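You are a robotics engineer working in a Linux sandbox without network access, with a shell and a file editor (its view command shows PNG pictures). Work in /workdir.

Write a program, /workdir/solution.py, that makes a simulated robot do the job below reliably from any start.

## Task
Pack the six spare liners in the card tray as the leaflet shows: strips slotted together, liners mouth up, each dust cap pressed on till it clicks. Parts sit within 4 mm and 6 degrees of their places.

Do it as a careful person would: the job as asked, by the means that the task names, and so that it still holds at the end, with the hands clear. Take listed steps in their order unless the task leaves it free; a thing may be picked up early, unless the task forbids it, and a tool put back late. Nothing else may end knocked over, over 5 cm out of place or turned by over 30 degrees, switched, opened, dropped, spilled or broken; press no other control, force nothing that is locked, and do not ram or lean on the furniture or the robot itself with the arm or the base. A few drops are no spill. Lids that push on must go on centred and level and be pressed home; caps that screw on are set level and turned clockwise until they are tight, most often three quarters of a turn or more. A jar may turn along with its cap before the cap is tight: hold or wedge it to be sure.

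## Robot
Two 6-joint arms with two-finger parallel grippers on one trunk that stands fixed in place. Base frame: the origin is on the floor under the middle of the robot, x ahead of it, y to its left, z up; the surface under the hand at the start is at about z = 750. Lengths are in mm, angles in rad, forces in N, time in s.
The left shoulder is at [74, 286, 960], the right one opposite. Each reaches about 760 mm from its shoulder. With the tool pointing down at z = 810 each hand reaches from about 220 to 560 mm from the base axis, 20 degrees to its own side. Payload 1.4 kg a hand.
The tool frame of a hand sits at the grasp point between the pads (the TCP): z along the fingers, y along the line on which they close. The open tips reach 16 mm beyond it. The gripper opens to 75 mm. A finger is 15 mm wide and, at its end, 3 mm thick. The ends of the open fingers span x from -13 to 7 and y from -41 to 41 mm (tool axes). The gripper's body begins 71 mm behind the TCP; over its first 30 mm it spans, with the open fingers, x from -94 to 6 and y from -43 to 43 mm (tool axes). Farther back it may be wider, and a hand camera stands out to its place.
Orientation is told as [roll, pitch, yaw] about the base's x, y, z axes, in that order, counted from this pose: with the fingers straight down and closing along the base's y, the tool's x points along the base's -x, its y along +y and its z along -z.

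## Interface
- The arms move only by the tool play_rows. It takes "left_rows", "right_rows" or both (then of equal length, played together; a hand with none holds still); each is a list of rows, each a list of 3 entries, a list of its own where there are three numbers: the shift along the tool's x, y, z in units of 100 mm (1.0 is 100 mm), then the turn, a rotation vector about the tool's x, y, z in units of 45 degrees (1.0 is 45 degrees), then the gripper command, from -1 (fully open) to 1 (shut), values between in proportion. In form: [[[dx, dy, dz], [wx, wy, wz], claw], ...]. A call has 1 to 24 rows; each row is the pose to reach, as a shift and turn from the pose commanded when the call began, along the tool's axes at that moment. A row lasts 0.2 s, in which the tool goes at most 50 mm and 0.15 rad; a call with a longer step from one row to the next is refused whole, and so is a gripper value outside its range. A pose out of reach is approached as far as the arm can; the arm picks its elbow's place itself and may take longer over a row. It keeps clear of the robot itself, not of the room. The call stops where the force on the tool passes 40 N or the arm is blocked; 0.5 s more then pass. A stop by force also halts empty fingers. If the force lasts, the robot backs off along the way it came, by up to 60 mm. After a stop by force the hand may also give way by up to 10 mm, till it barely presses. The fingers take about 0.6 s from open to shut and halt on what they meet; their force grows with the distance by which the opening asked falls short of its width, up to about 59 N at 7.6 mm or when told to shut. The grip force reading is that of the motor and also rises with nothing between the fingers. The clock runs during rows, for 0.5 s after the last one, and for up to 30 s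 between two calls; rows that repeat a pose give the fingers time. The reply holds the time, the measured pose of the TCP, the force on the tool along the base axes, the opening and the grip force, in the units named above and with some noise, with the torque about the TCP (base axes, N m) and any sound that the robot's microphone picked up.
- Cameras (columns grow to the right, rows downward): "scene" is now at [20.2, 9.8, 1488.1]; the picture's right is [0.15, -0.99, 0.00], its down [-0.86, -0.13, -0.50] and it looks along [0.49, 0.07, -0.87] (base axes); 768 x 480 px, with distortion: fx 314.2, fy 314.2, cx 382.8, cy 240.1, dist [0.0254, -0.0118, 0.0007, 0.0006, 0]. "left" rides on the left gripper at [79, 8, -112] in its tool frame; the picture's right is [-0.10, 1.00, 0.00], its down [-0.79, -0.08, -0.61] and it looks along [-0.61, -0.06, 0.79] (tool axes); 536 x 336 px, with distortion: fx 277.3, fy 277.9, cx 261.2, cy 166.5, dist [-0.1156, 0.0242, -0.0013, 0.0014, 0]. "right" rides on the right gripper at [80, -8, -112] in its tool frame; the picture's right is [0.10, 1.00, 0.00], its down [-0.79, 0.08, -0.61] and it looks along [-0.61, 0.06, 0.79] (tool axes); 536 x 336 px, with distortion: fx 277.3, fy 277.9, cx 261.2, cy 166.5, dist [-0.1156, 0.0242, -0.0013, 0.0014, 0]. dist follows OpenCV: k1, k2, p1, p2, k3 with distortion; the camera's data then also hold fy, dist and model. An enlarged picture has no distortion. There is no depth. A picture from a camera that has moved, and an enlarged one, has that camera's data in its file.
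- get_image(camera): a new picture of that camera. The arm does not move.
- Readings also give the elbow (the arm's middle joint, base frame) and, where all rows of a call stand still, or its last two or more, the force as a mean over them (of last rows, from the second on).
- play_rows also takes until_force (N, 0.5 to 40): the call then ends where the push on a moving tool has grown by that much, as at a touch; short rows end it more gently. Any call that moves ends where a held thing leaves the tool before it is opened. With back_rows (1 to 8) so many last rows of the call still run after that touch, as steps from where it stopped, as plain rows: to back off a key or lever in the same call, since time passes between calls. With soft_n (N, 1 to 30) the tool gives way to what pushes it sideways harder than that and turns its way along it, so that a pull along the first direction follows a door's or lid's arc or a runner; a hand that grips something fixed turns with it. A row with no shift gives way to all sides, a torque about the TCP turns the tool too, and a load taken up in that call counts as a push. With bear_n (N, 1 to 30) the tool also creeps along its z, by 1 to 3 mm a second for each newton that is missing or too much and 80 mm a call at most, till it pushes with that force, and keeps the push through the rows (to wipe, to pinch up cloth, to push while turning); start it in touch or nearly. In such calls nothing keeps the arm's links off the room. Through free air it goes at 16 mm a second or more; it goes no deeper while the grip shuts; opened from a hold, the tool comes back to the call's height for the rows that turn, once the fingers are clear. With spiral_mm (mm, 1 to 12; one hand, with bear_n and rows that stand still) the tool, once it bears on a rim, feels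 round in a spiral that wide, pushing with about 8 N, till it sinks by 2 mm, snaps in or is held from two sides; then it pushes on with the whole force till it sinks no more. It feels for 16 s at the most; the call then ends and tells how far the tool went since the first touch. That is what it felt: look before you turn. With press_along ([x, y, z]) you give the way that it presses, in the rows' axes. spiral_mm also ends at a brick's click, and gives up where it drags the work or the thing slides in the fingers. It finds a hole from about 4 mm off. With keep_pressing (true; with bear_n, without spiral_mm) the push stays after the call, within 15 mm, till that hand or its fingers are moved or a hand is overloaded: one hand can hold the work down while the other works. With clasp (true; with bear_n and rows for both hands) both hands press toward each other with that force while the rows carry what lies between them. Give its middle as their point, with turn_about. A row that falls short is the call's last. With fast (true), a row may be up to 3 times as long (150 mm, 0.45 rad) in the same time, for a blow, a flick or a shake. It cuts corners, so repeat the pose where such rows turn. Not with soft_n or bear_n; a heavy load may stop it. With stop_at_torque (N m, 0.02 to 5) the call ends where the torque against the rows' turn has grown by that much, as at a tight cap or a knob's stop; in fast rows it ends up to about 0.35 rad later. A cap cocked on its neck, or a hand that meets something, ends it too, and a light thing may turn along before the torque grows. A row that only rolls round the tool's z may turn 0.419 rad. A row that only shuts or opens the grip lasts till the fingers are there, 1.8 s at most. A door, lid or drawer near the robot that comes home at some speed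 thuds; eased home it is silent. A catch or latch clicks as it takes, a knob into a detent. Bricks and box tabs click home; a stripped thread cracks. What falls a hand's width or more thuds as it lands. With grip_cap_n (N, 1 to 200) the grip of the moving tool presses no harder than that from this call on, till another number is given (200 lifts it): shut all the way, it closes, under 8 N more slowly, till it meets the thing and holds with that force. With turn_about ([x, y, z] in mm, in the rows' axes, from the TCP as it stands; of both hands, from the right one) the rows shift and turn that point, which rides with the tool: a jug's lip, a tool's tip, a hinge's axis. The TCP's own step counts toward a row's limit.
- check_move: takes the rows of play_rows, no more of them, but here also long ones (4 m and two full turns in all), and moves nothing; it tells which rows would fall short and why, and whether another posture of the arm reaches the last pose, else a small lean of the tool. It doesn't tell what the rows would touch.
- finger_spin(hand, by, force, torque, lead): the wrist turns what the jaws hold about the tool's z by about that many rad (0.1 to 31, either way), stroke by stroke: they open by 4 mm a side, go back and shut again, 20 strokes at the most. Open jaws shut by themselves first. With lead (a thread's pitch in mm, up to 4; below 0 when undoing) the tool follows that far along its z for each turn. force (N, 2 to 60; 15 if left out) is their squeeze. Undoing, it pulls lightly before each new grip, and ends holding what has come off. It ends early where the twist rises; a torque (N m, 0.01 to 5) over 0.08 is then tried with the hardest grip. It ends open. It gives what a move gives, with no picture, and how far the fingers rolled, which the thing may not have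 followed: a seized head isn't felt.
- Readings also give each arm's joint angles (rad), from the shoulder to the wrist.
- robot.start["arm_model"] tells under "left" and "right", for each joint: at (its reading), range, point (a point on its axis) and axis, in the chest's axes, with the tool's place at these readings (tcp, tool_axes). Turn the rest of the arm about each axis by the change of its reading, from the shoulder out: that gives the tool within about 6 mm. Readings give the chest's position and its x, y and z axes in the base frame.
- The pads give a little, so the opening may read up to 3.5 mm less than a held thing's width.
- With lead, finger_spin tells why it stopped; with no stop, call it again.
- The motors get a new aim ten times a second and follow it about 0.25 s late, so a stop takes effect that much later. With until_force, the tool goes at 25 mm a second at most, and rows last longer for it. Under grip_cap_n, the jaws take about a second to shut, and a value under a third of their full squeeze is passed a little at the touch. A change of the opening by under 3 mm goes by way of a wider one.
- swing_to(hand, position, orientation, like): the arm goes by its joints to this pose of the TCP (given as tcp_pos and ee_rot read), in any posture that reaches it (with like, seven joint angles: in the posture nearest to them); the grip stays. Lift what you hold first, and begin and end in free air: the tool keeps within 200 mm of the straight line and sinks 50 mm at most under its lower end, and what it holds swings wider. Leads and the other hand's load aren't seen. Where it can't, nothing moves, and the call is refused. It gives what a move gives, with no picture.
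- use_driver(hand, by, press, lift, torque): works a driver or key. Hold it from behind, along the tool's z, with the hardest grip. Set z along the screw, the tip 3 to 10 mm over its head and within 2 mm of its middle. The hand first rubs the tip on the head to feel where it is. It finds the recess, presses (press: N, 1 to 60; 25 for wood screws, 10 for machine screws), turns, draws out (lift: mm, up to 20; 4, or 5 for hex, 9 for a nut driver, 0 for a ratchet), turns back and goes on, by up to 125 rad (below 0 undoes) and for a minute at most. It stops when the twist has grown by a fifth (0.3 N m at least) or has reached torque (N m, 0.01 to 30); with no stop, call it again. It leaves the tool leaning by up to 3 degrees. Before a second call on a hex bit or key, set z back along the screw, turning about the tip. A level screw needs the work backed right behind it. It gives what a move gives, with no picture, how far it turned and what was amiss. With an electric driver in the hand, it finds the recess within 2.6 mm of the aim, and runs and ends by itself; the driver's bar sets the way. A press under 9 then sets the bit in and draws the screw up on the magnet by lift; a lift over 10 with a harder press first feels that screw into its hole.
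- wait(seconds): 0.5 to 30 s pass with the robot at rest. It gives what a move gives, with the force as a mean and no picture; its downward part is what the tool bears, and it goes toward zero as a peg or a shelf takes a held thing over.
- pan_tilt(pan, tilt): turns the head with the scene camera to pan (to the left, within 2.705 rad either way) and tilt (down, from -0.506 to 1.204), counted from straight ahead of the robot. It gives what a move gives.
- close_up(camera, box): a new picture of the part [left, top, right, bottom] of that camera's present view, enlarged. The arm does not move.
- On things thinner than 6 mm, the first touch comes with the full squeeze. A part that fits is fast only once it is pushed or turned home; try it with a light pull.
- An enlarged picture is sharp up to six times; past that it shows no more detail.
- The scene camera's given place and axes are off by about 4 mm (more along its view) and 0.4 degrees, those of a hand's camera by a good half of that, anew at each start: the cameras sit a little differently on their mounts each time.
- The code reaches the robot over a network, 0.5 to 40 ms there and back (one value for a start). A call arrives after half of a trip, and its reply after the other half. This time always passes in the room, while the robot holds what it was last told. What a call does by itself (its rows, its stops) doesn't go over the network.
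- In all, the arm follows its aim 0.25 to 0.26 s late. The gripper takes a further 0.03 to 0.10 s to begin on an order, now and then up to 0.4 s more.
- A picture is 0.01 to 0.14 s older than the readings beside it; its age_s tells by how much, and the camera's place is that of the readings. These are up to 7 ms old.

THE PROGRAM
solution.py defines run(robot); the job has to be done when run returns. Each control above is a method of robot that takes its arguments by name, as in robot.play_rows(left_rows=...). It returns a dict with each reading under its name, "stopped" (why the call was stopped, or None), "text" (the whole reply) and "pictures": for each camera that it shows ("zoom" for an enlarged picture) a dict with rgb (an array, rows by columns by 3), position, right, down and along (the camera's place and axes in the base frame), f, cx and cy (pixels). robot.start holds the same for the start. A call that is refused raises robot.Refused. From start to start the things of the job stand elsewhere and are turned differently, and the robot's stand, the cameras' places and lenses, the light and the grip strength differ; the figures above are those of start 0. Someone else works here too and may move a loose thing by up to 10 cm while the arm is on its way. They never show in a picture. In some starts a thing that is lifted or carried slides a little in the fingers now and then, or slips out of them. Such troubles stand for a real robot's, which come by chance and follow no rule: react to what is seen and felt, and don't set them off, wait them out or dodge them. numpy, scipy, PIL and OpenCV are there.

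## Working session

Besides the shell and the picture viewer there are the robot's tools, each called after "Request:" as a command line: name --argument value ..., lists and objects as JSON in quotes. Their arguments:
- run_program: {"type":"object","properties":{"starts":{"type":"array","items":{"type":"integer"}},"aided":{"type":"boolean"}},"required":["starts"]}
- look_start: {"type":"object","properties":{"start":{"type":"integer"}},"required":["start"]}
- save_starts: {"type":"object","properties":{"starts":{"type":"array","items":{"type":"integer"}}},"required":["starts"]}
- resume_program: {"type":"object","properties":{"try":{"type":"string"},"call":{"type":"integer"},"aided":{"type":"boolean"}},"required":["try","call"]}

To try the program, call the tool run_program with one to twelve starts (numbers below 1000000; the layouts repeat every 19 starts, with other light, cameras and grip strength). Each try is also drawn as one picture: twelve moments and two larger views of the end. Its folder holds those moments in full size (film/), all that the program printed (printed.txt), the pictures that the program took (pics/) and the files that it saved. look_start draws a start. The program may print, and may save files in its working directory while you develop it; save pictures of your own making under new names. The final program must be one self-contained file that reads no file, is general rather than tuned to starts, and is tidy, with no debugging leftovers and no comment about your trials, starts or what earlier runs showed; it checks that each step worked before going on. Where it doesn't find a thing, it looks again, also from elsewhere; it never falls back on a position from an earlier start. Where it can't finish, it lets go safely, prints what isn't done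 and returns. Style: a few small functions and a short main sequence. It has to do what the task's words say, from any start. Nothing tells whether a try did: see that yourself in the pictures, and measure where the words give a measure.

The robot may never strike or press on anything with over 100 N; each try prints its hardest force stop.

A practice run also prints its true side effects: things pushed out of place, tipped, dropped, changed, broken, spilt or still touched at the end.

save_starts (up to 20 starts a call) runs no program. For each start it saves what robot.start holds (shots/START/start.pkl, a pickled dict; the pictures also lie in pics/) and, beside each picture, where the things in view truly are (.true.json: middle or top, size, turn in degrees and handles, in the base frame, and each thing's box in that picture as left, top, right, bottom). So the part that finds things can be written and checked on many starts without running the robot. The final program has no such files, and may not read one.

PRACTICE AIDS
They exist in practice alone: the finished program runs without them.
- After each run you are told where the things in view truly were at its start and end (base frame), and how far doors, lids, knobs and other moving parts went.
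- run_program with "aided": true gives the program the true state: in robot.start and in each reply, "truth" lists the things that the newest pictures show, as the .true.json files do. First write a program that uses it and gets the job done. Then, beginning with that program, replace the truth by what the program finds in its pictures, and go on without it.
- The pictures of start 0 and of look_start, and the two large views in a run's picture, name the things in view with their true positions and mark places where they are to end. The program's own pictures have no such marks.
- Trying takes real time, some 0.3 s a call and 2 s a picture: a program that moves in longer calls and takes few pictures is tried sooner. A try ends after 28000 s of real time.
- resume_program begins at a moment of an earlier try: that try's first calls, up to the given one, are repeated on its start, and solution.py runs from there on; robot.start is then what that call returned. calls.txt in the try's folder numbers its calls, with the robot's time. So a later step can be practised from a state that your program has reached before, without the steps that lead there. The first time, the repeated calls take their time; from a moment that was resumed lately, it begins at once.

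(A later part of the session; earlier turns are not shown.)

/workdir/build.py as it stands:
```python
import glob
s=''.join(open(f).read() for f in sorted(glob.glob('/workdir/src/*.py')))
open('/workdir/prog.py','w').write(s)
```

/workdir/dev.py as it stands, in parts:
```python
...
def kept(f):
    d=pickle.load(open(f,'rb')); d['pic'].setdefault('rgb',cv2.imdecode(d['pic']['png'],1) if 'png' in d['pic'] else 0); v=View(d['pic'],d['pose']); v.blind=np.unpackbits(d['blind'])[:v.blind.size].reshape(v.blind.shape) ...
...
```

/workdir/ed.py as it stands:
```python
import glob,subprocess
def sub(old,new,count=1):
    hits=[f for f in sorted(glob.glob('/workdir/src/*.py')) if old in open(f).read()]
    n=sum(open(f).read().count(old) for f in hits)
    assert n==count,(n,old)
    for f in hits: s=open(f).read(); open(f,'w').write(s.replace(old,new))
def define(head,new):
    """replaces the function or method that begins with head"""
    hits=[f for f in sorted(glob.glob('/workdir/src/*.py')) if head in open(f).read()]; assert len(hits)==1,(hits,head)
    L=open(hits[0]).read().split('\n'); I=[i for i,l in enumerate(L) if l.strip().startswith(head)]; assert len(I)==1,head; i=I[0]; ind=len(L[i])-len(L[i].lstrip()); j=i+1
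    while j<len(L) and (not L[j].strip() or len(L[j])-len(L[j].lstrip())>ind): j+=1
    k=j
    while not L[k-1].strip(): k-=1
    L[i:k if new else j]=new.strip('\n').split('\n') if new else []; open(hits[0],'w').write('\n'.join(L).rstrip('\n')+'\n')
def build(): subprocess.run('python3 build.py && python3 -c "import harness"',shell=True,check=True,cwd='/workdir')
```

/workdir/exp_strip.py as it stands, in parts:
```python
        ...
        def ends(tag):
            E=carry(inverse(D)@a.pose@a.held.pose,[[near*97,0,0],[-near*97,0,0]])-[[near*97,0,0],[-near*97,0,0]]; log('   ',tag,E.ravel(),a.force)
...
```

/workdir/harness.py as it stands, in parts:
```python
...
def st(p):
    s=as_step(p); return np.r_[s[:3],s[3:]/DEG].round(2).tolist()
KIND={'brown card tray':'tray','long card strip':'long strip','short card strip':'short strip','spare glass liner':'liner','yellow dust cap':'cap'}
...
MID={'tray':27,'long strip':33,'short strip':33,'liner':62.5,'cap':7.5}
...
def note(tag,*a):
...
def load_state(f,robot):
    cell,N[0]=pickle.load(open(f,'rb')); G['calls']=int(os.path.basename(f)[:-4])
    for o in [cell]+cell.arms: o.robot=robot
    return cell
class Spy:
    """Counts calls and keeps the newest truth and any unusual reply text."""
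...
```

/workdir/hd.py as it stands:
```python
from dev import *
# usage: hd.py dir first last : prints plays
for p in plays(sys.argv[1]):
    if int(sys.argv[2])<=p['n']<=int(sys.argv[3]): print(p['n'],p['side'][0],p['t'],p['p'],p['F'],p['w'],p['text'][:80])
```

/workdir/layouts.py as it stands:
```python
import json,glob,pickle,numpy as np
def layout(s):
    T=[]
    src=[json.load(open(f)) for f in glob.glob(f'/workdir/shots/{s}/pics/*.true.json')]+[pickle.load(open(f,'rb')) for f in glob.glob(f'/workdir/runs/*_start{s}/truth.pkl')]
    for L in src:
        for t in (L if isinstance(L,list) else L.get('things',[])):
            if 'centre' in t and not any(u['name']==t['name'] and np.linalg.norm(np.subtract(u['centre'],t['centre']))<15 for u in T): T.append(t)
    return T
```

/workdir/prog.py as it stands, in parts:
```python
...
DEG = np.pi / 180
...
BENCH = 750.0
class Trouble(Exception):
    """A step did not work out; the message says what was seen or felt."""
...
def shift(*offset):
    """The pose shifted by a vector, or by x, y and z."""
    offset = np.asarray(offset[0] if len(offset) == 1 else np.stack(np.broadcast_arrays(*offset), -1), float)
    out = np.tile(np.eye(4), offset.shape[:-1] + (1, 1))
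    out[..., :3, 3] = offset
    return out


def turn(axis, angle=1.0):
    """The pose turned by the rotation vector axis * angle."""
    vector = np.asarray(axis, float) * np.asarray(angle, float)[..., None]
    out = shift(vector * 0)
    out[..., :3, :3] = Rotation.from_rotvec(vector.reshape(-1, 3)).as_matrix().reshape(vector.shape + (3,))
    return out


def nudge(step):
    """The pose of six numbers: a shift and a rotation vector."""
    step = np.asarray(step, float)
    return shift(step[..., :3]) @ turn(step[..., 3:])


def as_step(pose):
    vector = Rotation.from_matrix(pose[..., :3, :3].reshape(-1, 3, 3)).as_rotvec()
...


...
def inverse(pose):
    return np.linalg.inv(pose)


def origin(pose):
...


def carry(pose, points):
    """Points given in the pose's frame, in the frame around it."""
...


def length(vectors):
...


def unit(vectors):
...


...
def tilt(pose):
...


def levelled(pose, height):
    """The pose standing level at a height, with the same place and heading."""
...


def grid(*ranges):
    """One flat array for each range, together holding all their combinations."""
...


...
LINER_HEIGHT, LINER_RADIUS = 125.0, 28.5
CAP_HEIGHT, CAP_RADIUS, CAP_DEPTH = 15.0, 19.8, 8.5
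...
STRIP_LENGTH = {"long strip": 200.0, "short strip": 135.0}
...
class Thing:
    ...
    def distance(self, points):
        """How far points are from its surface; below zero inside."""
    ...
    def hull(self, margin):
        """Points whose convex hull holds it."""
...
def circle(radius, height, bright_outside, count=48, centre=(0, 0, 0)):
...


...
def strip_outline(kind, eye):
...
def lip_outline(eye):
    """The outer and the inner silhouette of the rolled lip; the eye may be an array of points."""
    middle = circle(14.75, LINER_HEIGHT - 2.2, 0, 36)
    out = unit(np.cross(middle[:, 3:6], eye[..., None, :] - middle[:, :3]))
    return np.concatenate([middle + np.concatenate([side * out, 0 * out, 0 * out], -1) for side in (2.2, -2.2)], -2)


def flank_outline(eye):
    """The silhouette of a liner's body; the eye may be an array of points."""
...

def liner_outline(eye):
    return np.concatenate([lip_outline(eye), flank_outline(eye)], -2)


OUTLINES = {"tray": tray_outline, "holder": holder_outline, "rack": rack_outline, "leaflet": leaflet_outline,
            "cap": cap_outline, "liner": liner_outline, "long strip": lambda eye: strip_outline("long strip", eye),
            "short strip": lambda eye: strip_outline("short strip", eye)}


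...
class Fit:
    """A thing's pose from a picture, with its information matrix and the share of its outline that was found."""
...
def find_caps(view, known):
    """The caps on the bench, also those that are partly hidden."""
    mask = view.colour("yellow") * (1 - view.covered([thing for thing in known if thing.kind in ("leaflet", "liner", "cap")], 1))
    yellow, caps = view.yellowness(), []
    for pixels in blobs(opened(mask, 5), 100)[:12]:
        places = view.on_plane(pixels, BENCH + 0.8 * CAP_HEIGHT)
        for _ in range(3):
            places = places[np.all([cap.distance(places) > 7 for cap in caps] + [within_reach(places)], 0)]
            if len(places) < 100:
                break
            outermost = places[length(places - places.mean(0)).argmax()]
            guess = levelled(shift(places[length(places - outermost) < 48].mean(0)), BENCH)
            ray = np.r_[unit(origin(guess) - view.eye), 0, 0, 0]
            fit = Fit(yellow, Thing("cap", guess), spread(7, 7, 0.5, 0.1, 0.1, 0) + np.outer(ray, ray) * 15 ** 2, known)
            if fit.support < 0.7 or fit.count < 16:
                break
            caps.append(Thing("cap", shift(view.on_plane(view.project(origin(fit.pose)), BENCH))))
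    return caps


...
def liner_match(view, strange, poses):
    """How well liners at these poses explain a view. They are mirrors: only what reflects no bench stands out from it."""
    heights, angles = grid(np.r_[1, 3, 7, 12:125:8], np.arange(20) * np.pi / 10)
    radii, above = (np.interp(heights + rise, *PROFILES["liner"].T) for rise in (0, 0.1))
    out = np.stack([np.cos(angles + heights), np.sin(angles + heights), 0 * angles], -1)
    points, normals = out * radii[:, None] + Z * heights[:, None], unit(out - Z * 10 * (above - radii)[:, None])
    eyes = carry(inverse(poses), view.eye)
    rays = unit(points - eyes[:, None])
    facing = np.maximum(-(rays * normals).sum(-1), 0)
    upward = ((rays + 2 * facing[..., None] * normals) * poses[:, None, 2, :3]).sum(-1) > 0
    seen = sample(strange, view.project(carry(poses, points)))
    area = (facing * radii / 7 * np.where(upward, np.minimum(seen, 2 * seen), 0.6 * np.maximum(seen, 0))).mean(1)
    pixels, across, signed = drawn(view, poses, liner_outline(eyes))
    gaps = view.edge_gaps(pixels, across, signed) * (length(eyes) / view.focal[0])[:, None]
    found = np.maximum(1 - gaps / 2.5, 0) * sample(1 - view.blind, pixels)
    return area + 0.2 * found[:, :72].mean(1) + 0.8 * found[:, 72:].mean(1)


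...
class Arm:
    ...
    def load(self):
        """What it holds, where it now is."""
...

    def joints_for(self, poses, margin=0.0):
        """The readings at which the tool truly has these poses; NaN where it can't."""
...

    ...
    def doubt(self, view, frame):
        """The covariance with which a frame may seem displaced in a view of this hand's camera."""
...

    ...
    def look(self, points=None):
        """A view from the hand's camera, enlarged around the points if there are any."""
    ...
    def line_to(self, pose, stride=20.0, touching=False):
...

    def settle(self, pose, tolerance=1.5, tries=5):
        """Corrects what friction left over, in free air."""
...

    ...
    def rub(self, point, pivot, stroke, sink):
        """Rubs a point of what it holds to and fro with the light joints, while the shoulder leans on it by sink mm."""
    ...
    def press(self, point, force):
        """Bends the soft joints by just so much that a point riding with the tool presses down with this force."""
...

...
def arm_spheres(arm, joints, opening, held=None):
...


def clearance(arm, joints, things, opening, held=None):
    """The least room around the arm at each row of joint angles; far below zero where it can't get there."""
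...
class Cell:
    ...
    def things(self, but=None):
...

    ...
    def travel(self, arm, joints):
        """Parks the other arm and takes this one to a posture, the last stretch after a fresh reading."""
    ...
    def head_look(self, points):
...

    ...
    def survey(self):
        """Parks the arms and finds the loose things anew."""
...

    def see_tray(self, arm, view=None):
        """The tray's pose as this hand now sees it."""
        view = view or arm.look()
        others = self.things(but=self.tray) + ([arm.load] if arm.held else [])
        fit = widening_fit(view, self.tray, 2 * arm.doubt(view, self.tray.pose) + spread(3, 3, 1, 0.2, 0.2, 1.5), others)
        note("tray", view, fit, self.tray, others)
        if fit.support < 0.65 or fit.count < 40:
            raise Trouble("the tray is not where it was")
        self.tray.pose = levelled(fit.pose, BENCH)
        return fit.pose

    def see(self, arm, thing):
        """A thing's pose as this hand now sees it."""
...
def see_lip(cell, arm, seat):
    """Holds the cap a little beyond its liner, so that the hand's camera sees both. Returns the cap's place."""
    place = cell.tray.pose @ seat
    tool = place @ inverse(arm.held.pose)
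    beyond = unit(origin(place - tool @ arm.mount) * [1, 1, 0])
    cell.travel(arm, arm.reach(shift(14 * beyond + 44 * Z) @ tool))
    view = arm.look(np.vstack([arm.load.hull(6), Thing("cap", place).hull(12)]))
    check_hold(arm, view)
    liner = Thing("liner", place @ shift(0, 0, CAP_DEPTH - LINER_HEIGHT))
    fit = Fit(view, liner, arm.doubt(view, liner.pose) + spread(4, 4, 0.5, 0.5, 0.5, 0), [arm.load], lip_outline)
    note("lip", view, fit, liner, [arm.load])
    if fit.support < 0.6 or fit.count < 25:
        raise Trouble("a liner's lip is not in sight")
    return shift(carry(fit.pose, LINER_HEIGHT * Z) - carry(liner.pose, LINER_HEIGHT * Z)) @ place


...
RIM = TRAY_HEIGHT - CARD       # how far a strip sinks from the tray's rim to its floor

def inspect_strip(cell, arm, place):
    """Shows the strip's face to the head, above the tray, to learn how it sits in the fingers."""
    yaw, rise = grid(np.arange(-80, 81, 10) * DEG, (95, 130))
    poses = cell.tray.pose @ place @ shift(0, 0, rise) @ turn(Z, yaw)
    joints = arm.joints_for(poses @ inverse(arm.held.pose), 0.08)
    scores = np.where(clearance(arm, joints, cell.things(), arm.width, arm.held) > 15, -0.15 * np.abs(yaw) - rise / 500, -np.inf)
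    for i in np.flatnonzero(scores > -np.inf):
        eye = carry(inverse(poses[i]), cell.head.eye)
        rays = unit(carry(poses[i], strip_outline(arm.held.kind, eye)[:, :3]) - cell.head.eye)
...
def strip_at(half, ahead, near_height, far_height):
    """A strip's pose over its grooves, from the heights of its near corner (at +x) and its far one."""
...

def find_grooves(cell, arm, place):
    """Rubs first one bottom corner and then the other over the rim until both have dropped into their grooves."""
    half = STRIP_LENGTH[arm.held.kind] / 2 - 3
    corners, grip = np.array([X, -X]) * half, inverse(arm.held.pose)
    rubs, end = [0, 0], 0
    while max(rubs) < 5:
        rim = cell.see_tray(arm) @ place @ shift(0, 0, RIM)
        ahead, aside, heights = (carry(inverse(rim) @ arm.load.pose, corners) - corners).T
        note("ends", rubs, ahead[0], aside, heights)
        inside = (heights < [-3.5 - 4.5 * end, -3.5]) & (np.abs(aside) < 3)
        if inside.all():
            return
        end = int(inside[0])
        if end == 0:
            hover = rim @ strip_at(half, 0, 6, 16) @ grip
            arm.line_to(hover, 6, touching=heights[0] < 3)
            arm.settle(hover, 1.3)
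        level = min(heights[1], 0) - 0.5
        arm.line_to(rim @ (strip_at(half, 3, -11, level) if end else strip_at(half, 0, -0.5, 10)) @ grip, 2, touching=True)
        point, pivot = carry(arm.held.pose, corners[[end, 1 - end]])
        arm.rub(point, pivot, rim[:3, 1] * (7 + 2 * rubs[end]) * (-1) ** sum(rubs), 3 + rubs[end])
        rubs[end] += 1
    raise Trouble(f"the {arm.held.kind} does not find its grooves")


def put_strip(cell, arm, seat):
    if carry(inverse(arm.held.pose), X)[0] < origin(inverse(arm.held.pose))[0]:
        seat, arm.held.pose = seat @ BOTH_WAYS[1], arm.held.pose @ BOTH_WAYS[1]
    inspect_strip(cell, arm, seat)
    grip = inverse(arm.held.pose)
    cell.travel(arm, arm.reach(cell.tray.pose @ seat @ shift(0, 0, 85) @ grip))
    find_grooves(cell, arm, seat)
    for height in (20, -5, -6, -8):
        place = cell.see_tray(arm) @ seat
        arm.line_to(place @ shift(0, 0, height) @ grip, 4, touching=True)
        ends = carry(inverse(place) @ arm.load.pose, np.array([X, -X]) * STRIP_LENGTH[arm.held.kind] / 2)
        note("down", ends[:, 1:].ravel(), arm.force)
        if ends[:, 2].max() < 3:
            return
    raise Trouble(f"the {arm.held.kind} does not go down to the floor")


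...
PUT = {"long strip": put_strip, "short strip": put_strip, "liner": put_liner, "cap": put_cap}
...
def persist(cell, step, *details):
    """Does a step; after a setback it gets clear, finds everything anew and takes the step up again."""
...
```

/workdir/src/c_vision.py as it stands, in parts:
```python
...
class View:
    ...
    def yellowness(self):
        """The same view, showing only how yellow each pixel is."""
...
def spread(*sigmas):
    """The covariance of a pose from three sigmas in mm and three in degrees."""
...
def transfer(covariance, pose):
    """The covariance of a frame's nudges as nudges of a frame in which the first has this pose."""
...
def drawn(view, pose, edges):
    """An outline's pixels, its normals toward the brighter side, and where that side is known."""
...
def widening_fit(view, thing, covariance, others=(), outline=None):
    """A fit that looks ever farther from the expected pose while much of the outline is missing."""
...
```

View /workdir/v/a.png

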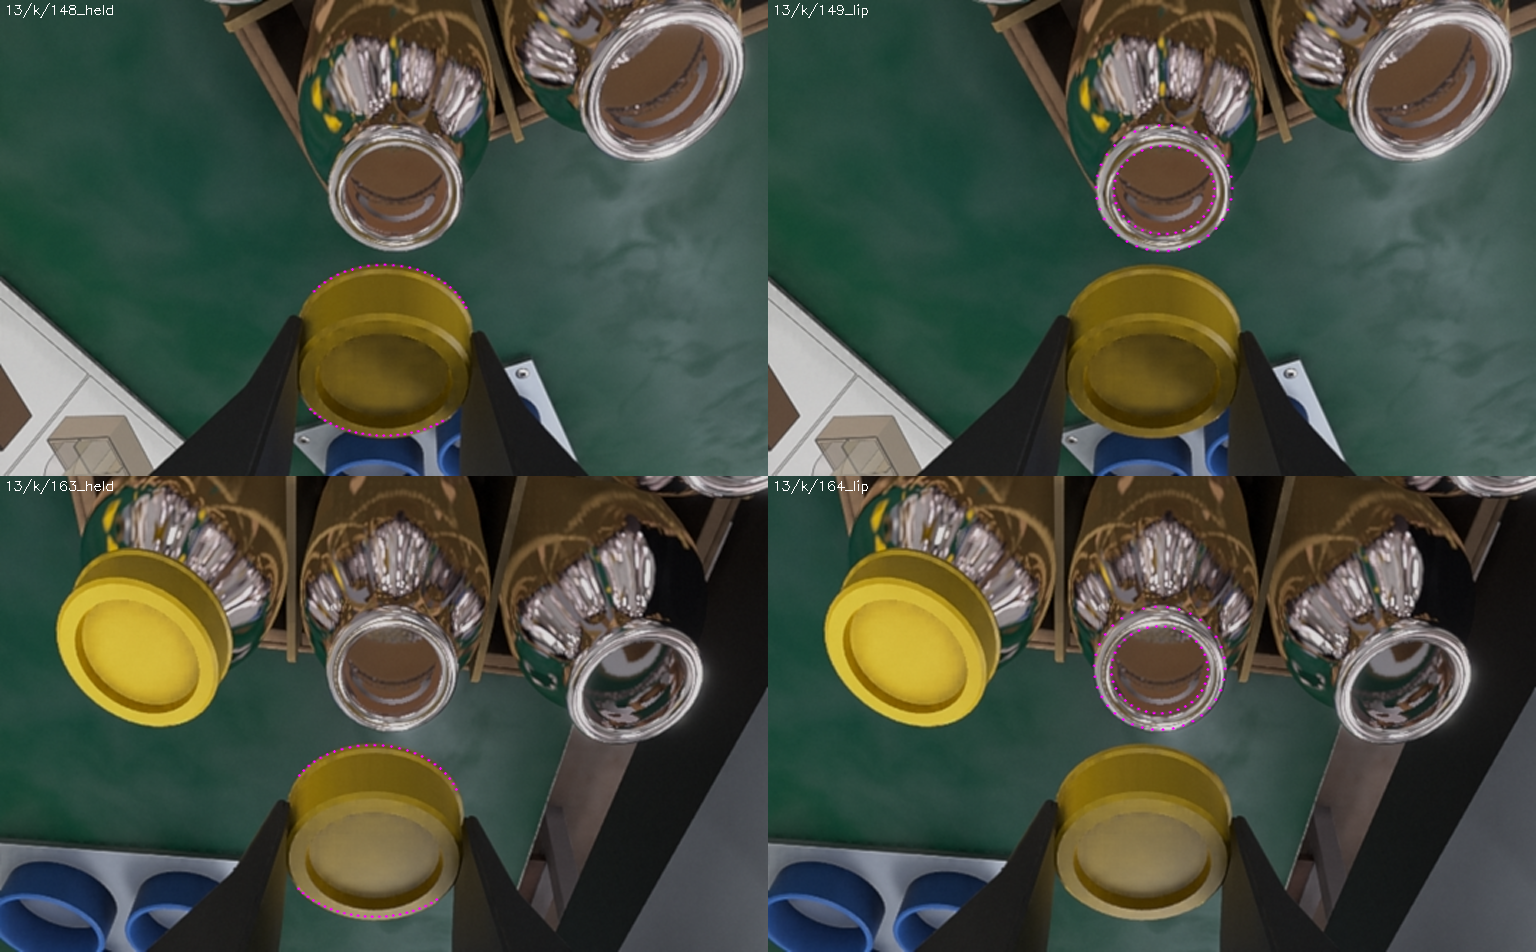

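```bash
cd /workdir && cat > t.py <<'EOF'
from dev import *
from harness import MID,KIND
def err(d,kind,pose):
    p=carry(pose,MID[kind]*Z); return min((p-t['centre'] for t in d['truth'] if KIND.get(t['name'])==kind),key=length)
F=sorted(glob.glob('runs/026_start13/k/*_lip.pkl')); D=[kept(f) for f in F[::2]]; print(len(D))
def capo(r0,r1,h1):
    def o(eye):
        foot, top = circle(r0, 0, -1, 72), circle(r1, h1, -1, 72)
        return np.vstack([foot[foot[:, :2] @ eye[:2] > r0 ** 2], top[top[:, :2] @ unit(eye[:2]) < 1]])
    return o
for prm in ((19.8,19.3,14.3),(20,19.3,14.3),(20,19.5,14.3),(20.2,19.5,14.5)):
    R=[]
    for v,d in D:
        y=v.yellowness(); y.blind=0*v.blind; c=d['others'][0]
        f=Fit(y,c,spread(3,3,3,3,3,.1),outline=capo(*prm)); ray=unit(origin(f.pose)-v.eye); h=inverse(v.tool)@f.pose
        R.append(np.r_[err(d,'cap',f.pose)[2],h[1,3],f.support*10,tilt(f.pose)/DEG])
    print(prm,np.mean(R,0),np.std(R,0))
def lipo(R0,r,sides):
    def o(eye):
        middle = circle(R0, LINER_HEIGHT - r, 0, 48)
        out = unit(np.cross(middle[:, 3:6], eye[..., None, :] - middle[:, :3]))
        return np.concatenate([middle + np.concatenate([side * r* out, 0 * out, 0 * out], -1) for side in sides], -2)
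    return o
for prm in ((14.75,2.2,(1,-1)),(14.5,2.2,(1,-1)),(14.5,2.0,(1,-1)),(14.75,2.0,(1,-1)),(14.75,1.8,(1,-1)),(15,1.6,(1,-1)),(14.75,2.0,(1,)),(14.75,2.0,(-1,))):
    R=[]
    for v,d in D:
        f=Fit(v,d['things'][0],spread(2,2,3,.3,.3,.1),d['others'],outline=lipo(*prm))
        R.append(np.r_[carry(f.pose,125*Z)[2]-878,f.support*10])
    print(prm,np.median(R,0),np.std(R,0))
EOF
python3 t.py
```

```text
12
(19.8, 19.3, 14.3) [2.4 0.1 7.4 1.4] [1.5 0.2 0.8 1.7]
(20, 19.3, 14.3) [1.9 0.1 7.5 1.3] [1.5 0.1 0.8 1.5]
(20, 19.5, 14.3) [1.7 0.1 7.3 1.1] [1.6 0.1 0.8 1.6]
(20.2, 19.5, 14.5) [0.8 0.1 7.5 1.2] [1.5 0.1 0.7 1.7]
(14.75, 2.2, (1, -1)) [2.9 7.9] [0.8 0.4]
(14.5, 2.2, (1, -1)) [4.7 7.4] [0.8 0.5]
(14.5, 2.0, (1, -1)) [4.8 8.8] [0.8 0.6]
(14.75, 2.0, (1, -1)) [2.5 8.9] [0.7 0.5]
(14.75, 1.8, (1, -1)) [2.6 8.5] [1.1 0.4]
(15, 1.6, (1, -1)) [1.7 7.8] [1.8 0.4]
(14.75, 2.0, (1,)) [2.3 8.4] [1.9 0.6]
(14.75, 2.0, (-1,)) [3.  9.8] [0.8 0.6]
```

```bash
cd /workdir && python3 - <<'EOF'
from ed import *
sub("middle = circle(14.75, LINER_HEIGHT - 2.2, 0, 36)","middle = circle(14.75, LINER_HEIGHT - 2, 0, 36)")
sub("for side in (2.2, -2.2)]","for side in (2, -2)]")
define("def liner_outline(",'''
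def liner_outline(eye):
    """The flanks and the lip; of a lip seen from the side, only its crest."""
    lip, above = lip_outline(eye), unit(eye - LINER_HEIGHT * Z)[2]
    if above < 0.4:
        lip = lip[(lip[:, 2] > LINER_HEIGHT - 2) & (above * (lip[:, :2] @ eye[:2]) < 0)]
    return np.vstack([lip, flank_outline(eye)])
''')
sub("drawn(view, poses, liner_outline(eyes))","drawn(view, poses, np.concatenate([lip_outline(eyes), flank_outline(eyes)], 1))")
sub("if fit.support < 0.7 or fit.count < 16:","if fit.support < 0.7 or fit.count < 16 or any(cap.distance(origin(fit.pose)) < 12 for cap in caps):")
define("def inspect_strip(",'''
def show_strip(cell, arm, place):
    """Holds the strip above the tray with its face to the head."""
    yaw, rise = grid(np.arange(-80, 81, 10) * DEG, (95, 130))
    poses = cell.tray.pose @ place @ shift(0, 0, rise) @ turn(Z, yaw)
    joints = arm.joints_for(poses @ inverse(arm.held.pose), 0.04)
    scores = np.where(clearance(arm, joints, cell.things(), arm.width, arm.held) > 12, -0.15 * np.abs(yaw) - rise / 500, -np.inf)
    for i in np.flatnonzero(scores > -np.inf):
        eye = carry(inverse(poses[i]), cell.head.eye)
        rays = unit(carry(poses[i], strip_outline(arm.held.kind, eye)[:, :3]) - cell.head.eye)
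        centres, radii = arm_spheres(arm, joints[i], arm.width)
        free = (length(np.cross(rays[:, None], centres - cell.head.eye)) > radii + 7).all(1)
        scores[i] += free.mean() + 2 * min(abs(unit(eye)[1]), 0.35)
    if scores.max() == -np.inf:
        raise Trouble("there is no room to look at the strip")
    cell.travel(arm, joints[scores.argmax()])


def inspect_strip(cell, arm):
    """Learns how the strip sits in the fingers, by way of the tray, which both the head and the hand see."""
    tray_near, strip = cell.see_tray(arm), arm.load
    view = cell.head_look(np.vstack([strip.hull(15), cell.tray.hull(10)]))
    tray_far = widening_fit(view, cell.tray, spread(3, 3, 1, 0.3, 0.3, 1), cell.things(but=cell.tray) + [strip])
    strip_far = widening_fit(view, strip, transfer(spread(4, 2, 4, 0.7, 4, 0.7), inverse(arm.held.pose)))
    note("far tray", view, tray_far, cell.tray, [strip])
    note("far strip", view, strip_far, strip)
    if min(tray_far.support, strip_far.support) < 0.6:
        raise Trouble("the head does not see the strip over the tray")
    # The pads fix the strip's plane; only its place within that plane is taken from the head's view.
    found = as_step(inverse(strip.pose) @ tray_near @ inverse(tray_far.pose) @ strip_far.pose)
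    weight = np.linalg.inv(np.linalg.inv(strip_far.information + 1e-6 * np.eye(6)) + spread(0.5, 0.5, 0.5, 0.2, 0.2, 0.2))
    step = np.linalg.solve(weight + np.linalg.inv(spread(20, 0.7, 20, 0.3, 20, 0.3)), weight @ found)
    note("found", step * [1, 1, 1, 57, 57, 57])
    arm.held.pose = arm.held.pose @ nudge(step * [1, 0, 1, 0, 1, 0])
''')
define("def find_grooves(",'''
def find_grooves(cell, arm, place):
    """Rubs first one bottom corner and then the other over the rim, until each sinks into its groove."""
    half = STRIP_LENGTH[arm.held.kind] / 2 - 3
    corners, grip = np.array([X, -X]) * half, inverse(arm.held.pose)
    rim, end = cell.see_tray(arm) @ place @ shift(0, 0, RIM), 0
    for attempt in range(7):
        if end == 0:
            ahead = (0.5, -1, 2)[attempt % 3]
            arm.line_to(rim @ strip_at(half, ahead, 9, 19) @ grip, 6, touching=True)
            arm.settle(rim @ strip_at(half, ahead, 6, 16) @ grip, 1.3)
            arm.line_to(rim @ strip_at(half, ahead, 0, 10) @ grip, 2, touching=True)
        point, pivot = carry(arm.held.pose, corners[[end, 1 - end]])
        arm.rub(point, pivot, rim[:3, 1] * (7 + attempt) * (-1) ** attempt, 4)
        note("rubbed", *(carry(inverse(rim) @ arm.load.pose, corners) - corners).T)
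        rim = cell.see_tray(arm) @ place @ shift(0, 0, RIM)
        arm.line_to(rim @ (strip_at(half, 1, -16, -12) if end else strip_at(half, 3, -12, 0)) @ grip, 2, touching=True)
        inside = carry(inverse(rim) @ arm.load.pose, corners)[:, 2] < -5.5
        note("ends", attempt, end, *(carry(inverse(rim) @ arm.load.pose, corners) - corners).T)
        if inside.all():
            return
        if end and inside[0]:
            arm.line_to(rim @ strip_at(half, 3, -12, 0) @ grip, 2, touching=True)
        end = int(inside[0])
    raise Trouble(f"the {arm.held.kind} does not find its grooves")
''')
sub("    inspect_strip(cell, arm, seat)\n","    show_strip(cell, arm, seat)\n    inspect_strip(cell, arm)\n")
sub("if ends[:, 2].max() < 3:","if ends[:, 2].max() < 5:")
define("def see_tray(","""
    def see_tray(self, arm):
        \"\"\"The tray's pose as this hand now sees it.\"\"\"
        view, others = arm.look(), self.things(but=self.tray) + ([arm.load] if arm.held else [])
        fit = widening_fit(view, self.tray, 2 * arm.doubt(view, self.tray.pose) + spread(3, 3, 1, 0.2, 0.2, 1.5), others)
        note("tray", view, fit, self.tray, others)
        if fit.support < 0.65 or fit.count < 40:
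            raise Trouble("the tray is not where it was")
        self.tray.pose = levelled(fit.pose, BENCH)
        return fit.pose
""")
sub("arm.doubt(view, liner.pose) + spread(4, 4, 0.5, 0.5, 0.5, 0), [arm.load], lip_outline)","arm.doubt(view, liner.pose) + spread(4, 4, 1.5, 0.5, 0.5, 0), [arm.load], lip_outline)")
sub("fit = Fit(view, liner, arm.doubt","fit = widening_fit(view, liner, arm.doubt")
build()
EOF
grep STATE runs/026_start13/log.txt | tr '\n' ' '; grep -B4 -E "SETBACK.*(not where|not in sight|does not go down)" runs/026_start13/log.txt | cut -c1-130
cat > solution.py <<'EOF'
import sys; sys.path.insert(0,'/workdir')
from harness import *
OFF=iter([(0,0),(0,2.5),(0,-2.5),(2.5,0),(-2.5,0),(2,2)]+[(0,0)]*99)
def put_cap(cell,arm,seat):
    arm.clicked=False
    for _ in range(4):
        place=see_lip(cell,arm,seat); grip=inverse(arm.held.pose)
        u=unit(grip[:3,0]*[1,1,0]); side=np.cross(Z,u); o=next(OFF); aim=place@shift(o[0]*u+o[1]*side)
        pose=lambda d,h,a: aim@shift(d*u+(h+CAP_DEPTH)*Z)@turn(side,a*DEG)@grip
        def show(tag):
            s=as_step(inverse(place)@arm.load.pose); note(tag,np.array([s[:3]@u,s[:3]@side,s[2]-CAP_DEPTH,s[3:]@side/DEG]),arm.clicked)
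        note('OFF',o)
        arm.line_to(pose(4,12,10),8); arm.settle(pose(4,7,10),1.3); show('hover')
        arm.line_to(pose(4,-1.5,10),2,True); show('touch')
        arm.line_to(pose(-4,-3,10),1,True); show('slide')
        arm.line_to(pose(0,-8.5,0),4,True); show('level')
        if arm.clicked or origin(arm.load.pose-place)[2]<6: arm.press(origin(arm.held.pose),8); show('press')
        if arm.clicked: return
        arm.line_to(pose(0,22,0),6,True)
    raise Trouble('x')
def run(robot):
    cell=load_state('/workdir/runs/026_start13/s/620.pkl',Spy(robot)); PUT['cap']=put_cap
    cell.survey(); persist(cell,pack,'cap')
EOF
```

```text
STATE 238 485.2 STATE 349 705.1 STATE 384 768.3 STATE 408 821.4 STATE 476 962.3 STATE 501 1013.5 STATE 540 1112.2 STATE 562 1165.2 STATE 620 1323.0 STATE 750 1518.6 STATE 785 1575.8 STATE 808 1613.8 STATE 853 1682.6 STATE 923 1791.5   [107_headtray] [0.0 0.0 0.0 0.0 0.1 0.0] 0.93 199 err[-0.5 2.9 0.0] tilt 0/0
  [108_held] [26.6 -8.4 3.2 -3.5 -10.9 0.0] 0.57 54 err[13.0 13.1 2.9] tilt 11/1
down [10.5 7.1 8.6] [0.1 3.3 9.9]
down [10.3 6.6 9.0] [2.7 0.7 7.4]
SETBACK #429 t863 the liner does not go down to its place @ put_liner lower
--
DONE liner err[-1.2 67.9 -0.5] tilt 0/0
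STATE 501 1013.5
PLAN #501 t1014 right liner 0.43 [390.0 130.0 750.0] tilt0 -> [205.0 -48.0 753.0] pitch [20.0 20.0]
  [118_see] [13.1 -7.4 -1.9 0.2 -0.2 0.0] 0.35 40 err[-22.6 -17.8 31.6] tilt 0/90
SETBACK #507 t1033 a liner is not where it was @ fetch pick_up take_hold see
--
DONE cap err[1.2 -7.5 -43.0] tilt 0/0
STATE 808 1613.8
PLAN #808 t1614 right cap 0.14 [265.0 -297.0 750.0] tilt0 -> [207.0 17.0 870.0] pitch [0.8 0.8]
  [172_see] [0.0 0.0 0.0 0.0 0.0 0.0] 0.00 0 err[32.4 87.3 -0.5] tilt 0/0
SETBACK #811 t1621 a cap is not where it was @ fetch pick_up take_hold see
--
gripped 38.20 [0.3 0.1 1.3]
lifted 38.20 [2.6 1.2 1.4] [0.3 -0.1 -1.4]
  [176_held] [0.8 0.7 0.0 -0.8 1.4 0.0] 0.98 47 err[-1.1 -0.1 1.8] tilt 20/22
  [177_lip] [0.0 0.0 0.0 0.0 0.0 0.0] 0.00 0 err[-1.8 4.3 -0.5] tilt 0/0
SETBACK #833 t1655 a liner's lip is not in sight @ put_cap see_lip
```

Request:
resume_program --try "026_start13" --call 620 --aided true

```text
start 13: the program ran to its end; ended at 1649 s after 174 calls; force stops 0; side effects: none; picture: runs/027_start13/film.png
truly, at the start (base frame, mm): brown card tray middle [322.0, 21.0, 777.0], turned 174.0 degrees; long card strip middle [510.0, -220.0, 789.0], turned -90.0 degrees; short card strip middle [420.0, -220.0, 789.0], turned -90.0 degrees; short card strip middle [465.0, -220.0, 789.0], turned -90.0 degrees; spare glass liner middle [281.0, 164.0, 812.0], turned 36.0 degrees; spare glass liner middle [485.0, 542.0, 812.0], turned 121.0 degrees; spare glass liner middle [292.0, 312.0, 812.0], turned -175.0 degrees; spare glass liner middle [553.0, 312.0, 812.0], turned 104.0 degrees; spare glass liner middle [592.0, 438.0, 812.0], turned -161.0 degrees; spare glass liner middle [506.0, 115.0, 812.0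], turned 149.0 degrees; yellow dust cap middle [267.0, -301.0, 758.0], turned 10.0 degrees; yellow dust cap middle [480.0, -78.0, 758.0], turned -170.0 degrees; yellow dust cap middle [386.0, -113.0, 758.0], turned 169.0 degrees; yellow dust cap middle [350.0, -415.0, 758.0], turned 166.0 degrees; yellow dust cap middle [343.0, -328.0, 758.0], turned -4.0 degrees; yellow dust cap middle [229.0, -209.0, 758.0], turned -165.0 degrees
truly, at the end (base frame, mm): brown card tray middle [271.0, -20.0, 777.0], turned 178.0 degrees; long card strip middle [271.0, -20.0, 787.0], turned 178.0 degrees; short card strip middle [304.0, -21.0, 787.0], turned -92.0 degrees; short card strip middle [239.0, -19.0, 787.0], turned -92.0 degrees; spare glass liner middle [206.0, -48.0, 816.0], turned 52.0 degrees; spare glass liner middle [335.0, 12.0, 816.0], turned 62.0 degrees; spare glass liner middle [272.0, 13.0, 816.0], turned -148.0 degrees; spare glass liner middle [210.0, 12.0, 816.0], turned 151.0 degrees; spare glass liner middle [338.0, -53.0, 816.0], turned 141.0 degrees; spare glass liner middle [272.0, -50.0, 816.0], turned 73.0 degrees; yellow dust cap middle [272.0, -50.0, 877.0], turned 142.0 degrees; yellow dust cap middle [338.0, -53.0, 877.0], turned -172.0 degrees; yellow dust cap middle [206.0, -48.0, 877.0], turned 168.0 degrees; yellow dust cap middle [335.0, 12.0, 877.0], turned 90.0 degrees; yellow dust cap middle [272.0, 13.0, 877.0], turned -5.0 degrees; yellow dust cap middle [210.0, 12.0, 877.0], turned 119.0 degrees
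Setback: a cap is not where it was
Setback: a liner's lip is not in sight
```

```bash
cd /workdir && cat > lg <<'EOF'
#!/bin/bash
sed -e 's/tilt0 ->/->/' -e 's/\.0\b//g' -e 's/np.float64//g' | cut -c1-${1:-125}
EOF
chmod +x lg; awk '/^PLAN #408/{p=1} /^PLAN #501/{p=0} p' runs/026_start13/log.txt | ./lg; grep -B1 -E "_stock" runs/026_start13/log.txt | grep headtray | head -6 | ./lg; echo; grep -vE "^(STATE|gripped|lifted|fallen|PLAN)|headtray|_see" runs/027_start13/log.txt | ./lg
```

```text
PLAN #408 t821 left liner 0.31 [554 316 750] -> [365 39 753] pitch [20 20]
  [106_see] [0.6 4 -0.8 0.2 -0.3 0] 0.75 91 err[1.7 7.6 -0.3] tilt 0/0
gripped 56.00 [0 0.7 1.1]
lifted 56.00 [-5.2 -0.7 -10.5] [0.3 -0.6 -2.9]
lifted 56.00 [-5.5 -0.6 -8.2] [4.4 0.7 -2.4]
  [107_headtray] [0 0 0 0 0.1 0] 0.93 199 err[-0.5 2.9 0] tilt 0/0
  [108_held] [26.6 -8.4 3.2 -3.5 -10.9 0] 0.57 54 err[13 13.1 2.9] tilt 11/1
down [10.5 7.1 8.6] [0.1 3.3 9.9]
down [10.3 6.6 9] [2.7 0.7 7.4]
SETBACK #429 t863 the liner does not go down to its place @ put_liner lower
  [109_headtray] [24.7 30.5 -0.3 0 -0.2 2.4] 0.67 251 err[-0.1 3.3 -0.3] tilt 0/0
  [110_stock] missing [0, 0, 0, 0]
PLAN #441 t878 left liner 2.20 [1 -1 86] tilt171 -> [390 130 750] pitch [179.2 8.8]
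  [111_held] [4.2 -6.7 -3.2 -1.2 2.6 -0.1] 0.52 47 err[-12.2 -28.2 -12.1] tilt 3/57
down [0.7 -0.6 -1.4] [0.7 0.1 0.8]
PLAN #451 t913 left liner 0.31 [506 117 750] -> [270 -50 753] pitch [20 20]
  [112_see] [-0.2 1 -0.9 -0.6 0.2 0] 0.81 99 err[0.2 3.9 -0.4] tilt 1/0
gripped 56.00 [1.1 -1.4 -0.2]
lifted 56.00 [-3.2 1.1 -11.2] [-0.1 -0.2 -3.1]
lifted 56.00 [-2.8 0.7 -10.3] [-0.3 -0.1 -1.7]
lifted 56.00 [-1.5 1.8 -8.9] [0.4 -0.5 -2.7]
  [113_headtray] [-0.1 0 -0.2 0 -0.1 0] 0.81 174 err[-0.1 3.3 -0.2] tilt 0/0
  [114_held] [1.5 -3.1 0.8 0.3 -0.1 0] 0.78 78 err[-4 -0.2 2.4] tilt 1/1
down [-0.6 -0.9 3.6] [1.2 -0.3 4.3]
down [-0.4 -0.8 3.7] [1.7 -1.1 4.3]
DONE liner err[-68 4.8 -0.5] tilt 0/0
STATE 476 962.3
PLAN #476 t962 left liner 0.21 [487 547 750] -> [337 13 753] pitch [30 30]
  [115_see] [-3.1 4 0.7 0.8 0 0] 0.84 101 err[-0.8 8.4 1.2] tilt 1/0
gripped 55.20 [0.3 0.5 0.1]
lifted 55.20 [-3.3 -3.9 -10.4] [1.7 1.2 -3.2]
lifted 55.20 [-3.7 -2.4 -9.9] [1 0.9 -2.9]
lifted 55.20 [-3.4 -2.3 -9] [1 0.3 -2.3]
  [116_headtray] [-0.1 0 0 0 0 0] 0.80 196 err[-0.1 3.3 0] tilt 0/0
  [117_held] [6 2.1 -1.2 0.5 -1.3 0] 0.72 79 err[4.5 0.5 0.7] tilt 3/1
down [2 -2.1 1.8] [-1.1 0.8 3.7]
DONE liner err[-1.2 67.9 -0.5] tilt 0/0
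STATE 501 1013.5
  [026_headtray] [0.3 0.6 -0.1 -0.1 -0.2 0.2] 0.86 380 err[-0.6 3.7 -0.1] tilt 0/0
  [037_headtray] [1.8 1.4 -0.1 -0.1 -0.2 1] 0.88 387 err[-0.7 3.5 -0.1] tilt 0/0
  [048_headtray] [0.3 0.3 -0.2 -0.1 -0.2 0] 0.86 380 err[-0.6 2.9 -0.2] tilt 0/0
  [069_headtray] [1.4 2 -0.2 0 -0.2 -1.2] 0.84 360 err[-0.4 3.4 -0.2] tilt 0/0
  [081_headtray] [-3.8 -3.2 -0.1 0 -0.2 -0.4] 0.84 355 err[-0.1 3.6 -0.1] tilt 0/0
  [109_headtray] [24.7 30.5 -0.3 0 -0.2 2.4] 0.67 251 err[-0.1 3.3 -0.3] tilt 0/0

  [136_stock] missing [0, 0, 0, 0]
  [138_held] [0.3 0.6 2.6 -2.5 0.5 0] 0.93 43 err[0 2.7 1.4] tilt 2/0
  [139_lip] [-2.2 -0.3 1.8 0.2 -0.1 0] 0.90 65 err[1.8 3.2 1.3] tilt 0/0
OFF (0, 0)
hover [3.5 0.7 7 10.2] False
touch [4.2 0.2 -0.3 10.2] False
slide [-2.7 -0.2 -2.3 10] False
level [1.1 -0.1 -7.3 0.2] False
   ! 649 heard: snap
press [5.1 1.9 -10.2 -0.3] True
DONE cap err[-17.2 4.1 -49] tilt 0/0
  [141_held] [-0.1 -0.4 -0.6 -7 0.3 0] 0.77 41 err[0.4 4.2 0] tilt 7/1
  [142_lip] [-1.8 3.8 3.9 0.6 0.5 0] 0.88 57 err[-1.4 4.1 3.4] tilt 1/0
OFF (0, 2.5)
hover [5.1 2.6 7.5 10] False
touch [4 1.9 1.1 10.4] False
slide [-3.4 1.7 -2 10] False
level [-0.6 0.5 -7.7 0.4] False
   ! 671 heard: snap
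press [8.9 -2 -12.8 -1.9] True
DONE cap err[-1.2 -11 -43] tilt 0/1
  [144_held] [0.3 -4.8 6.4 2.1 0 0] 0.62 31 err[0 -0.8 7.9] tilt 2/0
  [145_lip] [2.6 0.8 2.1 0.2 0.1 0] 0.79 52 err[-0.4 3.7 1.6] tilt 0/0
OFF (0, -2.5)
hover [4.2 -2.7 8.1 10.1] False
touch [3.2 -2.1 7.1 10.3] False
slide [-0.9 -0.8 -1.5 9.6] False
   ! 695 heard: snap
level [-0.7 -0.5 -3.2 1] True
press [-0.6 -0.3 -4.3 0.8] True
DONE cap err[0.9 -9.9 -42] tilt 0/0
SETBACK #702 t1488 a cap is not where it was @ fetch pick_up take_hold see
  [148_stock] missing [0, 0, 0, 0]
  [150_held] [0.9 0.9 -0.1 -0.1 0.4 0] 1.00 47 err[-1.5 0.8 2.3] tilt 22/23
  [151_lip] [0 0 0 0 0 0] 0.00 0 err[-2 4 -0.5] tilt 0/0
SETBACK #725 t1523 a liner's lip is not in sight @ put_cap see_lip
  [153_stock] missing [0, 0, 0, 0]
  [154_held] [-0.6 -0.4 1.8 -0.4 0.6 0] 0.91 42 err[-0.6 5.5 4.3] tilt 1/1
  [155_lip] [0.9 1.3 2.3 -0.1 -0.2 0] 0.95 62 err[-0.6 3.6 1.8] tilt 0/0
OFF (2.5, 0)
hover [5.8 0.7 6.3 10.3] False
touch [6.4 0.4 1.1 10.2] False
slide [-0.5 0 -3.4 10.2] False
level [2.9 -0.6 -5.3 0.2] False
   ! 742 heard: snap
press [3 3.3 -7.7 0.6] True
DONE cap err[-17.1 16 -40] tilt 0/1
  [157_held] [-0.4 0.4 2.1 0.9 1.7 0] 0.79 37 err[-0.3 1.5 3.2] tilt 2/1
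  [158_lip] [-0.1 -2.5 2.8 0.2 0.2 0] 0.90 44 err[-1 3.2 2.3] tilt 0/0
OFF (-2.5, 0)
hover [0.9 -0.5 7.3 10.3] False
touch [2.3 1 -1.4 10.2] False
slide [-2.5 0.9 -4.5 9.3] False
   ! 766 heard: snap
level [0.3 -0.1 -8.2 -0.5] True
press [0.4 -0.6 -9.1 -0.3] True
DONE cap err[3.1 -9.7 -43] tilt 0/1
  [160_held] [-1.2 2.2 -0.1 0 0.4 0] 0.77 37 err[0.5 1.5 3.1] tilt 0/1
  [161_lip] [0.2 2.9 3.6 0.2 0.5 0] 0.78 56 err[-1.1 3.8 3.1] tilt 0/0
OFF (2, 2)
hover [5.6 1.2 7.9 10] False
touch [5.9 0.5 -3.1 10.3] False
slide [-0.8 0.3 -5.7 9.6] False
   ! 790 heard: snap
level [0.7 0.1 -9.6 0.7] True
press [1.2 -1.7 -10.4 0.5] True
DONE cap err[8.1 -13.9 -42] tilt 0/1
```

```bash
cd /workdir && cat > t.py <<'EOF'
from dev import *
from harness import MID,KIND,st
ims=[]
for f in sorted(glob.glob('runs/02[56]_*/k/*_held.pkl')):
    v,d=kept(f)
    if d['things'][0].kind!='liner': continue
    t=min((t for t in d['truth'] if 'glass' in t['name']),key=lambda t:length(t['centre']-origin(v.tool)))
    h=inverse(v.tool)@d['prior']; L=Thing('liner',d['prior']); o=f[9:-9].replace('/k/',' ')+f" y{h[1,3]:.0f} tt{t['tilt']}"
    for sp in (spread(4,.7,5,.5,4,.5),spread(8,.7,10,.5,35,.5)):
        t0=time.time(); g=Fit(v,L,transfer(sp,inverse(h))); s=np.array(st(inverse(v.tool)@g.pose@inverse(h)))
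        o+=f' | {s[[0,2,4]]} {g.support:.2f} {g.count} t{tilt(g.pose)/DEG:.0f}'
    print(o)
EOF
python3 t.py
```

```text
start13 072 y0 tt0 | [ 2.4  0.9 -3.9] 0.87 48 t4 | [ 2.9  0.5 -4.5] 0.82 45 t5
start13 075 y0 tt1 | [ 0.5  1.6 -1.2] 0.75 41 t1 | [-13.1  10.8   9.6] 0.75 43 t10
start13 078 y0 tt1 | [-2.4  1.9 -0.1] 0.75 41 t0 | [-2.6  2.   0.1] 0.69 38 t0
start13 081 y0 tt1 | [-1.3 -0.3  0.4] 0.96 50 t1 | [-1.4 -0.3  0.5] 0.88 46 t1
start13 084 y0 tt1 | [ 0.5  0.3 -3.4] 0.74 40 t3 | [ 1.4 -0.2 -4.3] 0.80 43 t4
start13 087 y0 tt3 | [-3.9  0.2 -0.3] 0.81 43 t2 | [-4.4  0.5  0.1] 0.80 43 t2
start3 075 y0 tt2 | [-1.6 -1.7 -1.4] 0.74 40 t2 | [-1.5 -1.8 -1.4] 0.74 40 t2
start3 078 y0 tt1 | [-1.5  2.  -1.2] 0.67 36 t2 | [-2.9  2.7  0.1] 0.78 42 t1
start3 081 y-0 tt1 | [-1.   0.6 -0.9] 0.82 45 t1 | [-0.8  0.5 -1.1] 0.82 45 t1
start3 084 y0 tt1 | [-6.7 -7.1  3.3] 0.80 40 t4 | [-0.2  0.4 -3.5] 0.73 40 t3
start3 087 y0 tt1 | [ 0.7 -1.   0.1] 0.80 44 t1 | [ 1.  -1.1 -0.2] 0.80 44 t0
start3 090 y-0 tt0 | [-2.8  2.7 -0.7] 0.69 37 t1 | [-3.3  2.9 -0.2] 0.70 38 t1
start13 105 y0 tt1 | [-4.   4.   0.4] 0.73 40 t1 | [-6.4  6.2  3.6] 0.77 43 t4
start13 108 y0 tt1 | [-3.8  2.4  3.3] 0.69 37 t3 | [-9.   5.7  7.8] 0.74 40 t8
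start13 111 y-1 tt57 | [1.3 0.5 0.6] 0.45 17 t1 | [-10.   11.8   9.2] 0.47 23 t10
start13 114 y0 tt1 | [-3.6  0.4 -0.1] 0.83 38 t1 | [-3.8  0.5  0.1] 0.83 38 t1
start13 117 y0 tt1 | [-2.8  3.3 -2. ] 0.78 42 t3 | [-3.   3.4 -1.8] 0.80 43 t3
start13 123 y-0 tt1 | [ 0.5 -2.1 -1. ] 0.73 32 t1 | [ 0.6 -2.1 -1. ] 0.67 29 t1
start13 126 y0 tt1 | [-0.3  1.2 -4.5] 0.75 41 t4 | [-0.3  1.2 -4.6] 0.76 41 t4
start13 131 y0 tt1 | [-1.6 -0.1 -1.2] 0.68 77 t1 | [-1.6 -0.2 -1.2] 0.66 75 t1
start13 134 y0 tt0 | [-0.7 -2.2 -2.8] 0.85 34 t3 | [-0.4 -2.3 -3.1] 0.85 34 t3
start16 051 y-0 tt1 | [-1.7  2.8 -3.3] 0.80 45 t3 | [-1.8  3.1 -2.1] 0.75 42 t2
start16 057 y-0 tt1 | [ 1.4  0.5 -2.2] 0.65 35 t3 | [-10.5  11.4   8.6] 0.75 42 t8
start16 063 y0 tt2 | [-2.1  4.  -1.2] 0.75 41 t1 | [-5.6  5.   2. ] 0.59 32 t2
start16 066 y0 tt1 | [ 1.9 -2.  -2. ] 0.74 40 t2 | [ 2.6 -2.3 -2.7] 0.76 41 t3
start16 069 y0 tt2 | [-1.4  4.2 -1.6] 0.61 34 t2 | [ 0.2  4.4 -3.2] 0.65 36 t3
start16 075 y0 tt2 | [4.5 0.5 1.8] 0.70 32 t2 | [5.8 0.1 0.4] 0.78 36 t0
start16 079 y0 tt2 | [ 2.6  4.1 -0.8] 0.67 33 t1 | [ 3.4  3.7 -1.6] 0.73 36 t2
start16 083 y-0 tt2 | [ 1.7  4.8 -0.6] 0.64 32 t1 | [-1.6  6.2  3.8] 0.73 38 t4
start16 087 y0 tt7 | [0.1 4.9 3. ] 0.64 32 t6 | [2.  3.6 0.9] 0.78 39 t4
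```

```bash
cd /workdir && python3 hd.py runs/027_start13 719 729; python3 - <<'EOF'
from dev import *
for f in ('150_held','151_lip','154_held'):
    v,d=kept(f'runs/027_start13/k/{f}.pkl'); print(v.joints.round(2).tolist(),origin(v.tool),v.eye,v.tool[:3,0],v.tool[:3,2],origin(d['prior']))
s=pickle.load(open('shots/0/start.pkl','rb')); print([(j['range']) for j in s['arm_model']['right']['joints']] if 'joints' in s['arm_model']['right'] else s['arm_model']['right'].keys())
EOF
grep PLAN runs/027_start13/log.txt | ./lg
```

```text
719 r 1516.5 [226.9, -198.1, 801.7] [0.4, -0.4, -1.2] 38.2 
720 r 1517.9 [227.0, -198.1, 802.2] [1.0, 0.7, -0.5] 38.2 
721 r 1520.6 [250.5, -253.5, 845.9] [0.7, 1.0, -0.9] 38.2 
722 r 1521.3 [250.5, -253.5, 845.9] [-0.1, 1.1, 0.1] 38.2 
723 r 1522.1 [251.3, -253.1, 846.0] [2.0, 0.2, 0.8] 38.2 
724 r 1522.8 [251.2, -253.1, 845.9] [1.2, 0.9, -0.2] 38.2 
726 r 1523.7 [251.2, -253.2, 845.9] [2.1, 1.6, 0.4] 38.2 
[0.35, -0.38, 1.13, 0.42, -0.15, 0.07] [ 251.  -260.5  842.4] [ 139.1 -279.8  919.9] [-0.9 -0.2 -0.4] [ 0.4 -0.1 -0.9] [ 260.2 -261.2  824. ]
[0.35, -0.38, 1.13, 0.42, -0.15, 0.07] [ 251.  -260.5  842.4] [ 139.1 -279.8  919.9] [-0.9 -0.2 -0.4] [ 0.4 -0.1 -0.9] [207.  17. 753.]
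[0.99, 0.25, 0.15, 1.13, 0.03, 1.79] [221.8   8.3 932.6] [ 165.1   63.2 1045.1] [-0.7  0.7 -0. ] [-0. -0. -1.] [223.8   6.  912. ]
dict_keys(['at', 'range', 'point', 'axis', 'slides', 'tcp', 'tool_axes'])
PLAN #628 t1332 right cap 0.00 [348 -410 750] -> [337 13 870] pitch [10 10]
PLAN #652 t1389 right cap 0.00 [341 -324 750] -> [272 15 870] pitch [10 10]
PLAN #674 t1436 right cap 0.00 [478 -74 750] -> [335 -52 870] pitch [10 10]
PLAN #699 t1481 right cap 0.14 [265 -297 750] -> [207 17 870] pitch [0.8 0.8]
PLAN #710 t1494 right cap 0.14 [228 -205 750] -> [207 17 870] pitch [0.8 0.8]
PLAN #732 t1524 right cap 0.02 [-3 0 21] tilt180 -> [207 17 870] pitch [179.2 0.8]
PLAN #745 t1557 right cap 0.15 [232 -380 750] -> [270 -50 870] pitch [0.8 0.8]
PLAN #770 t1605 right cap 0.30 [385 -110 750] -> [205 -48 870] pitch [30 30]
```

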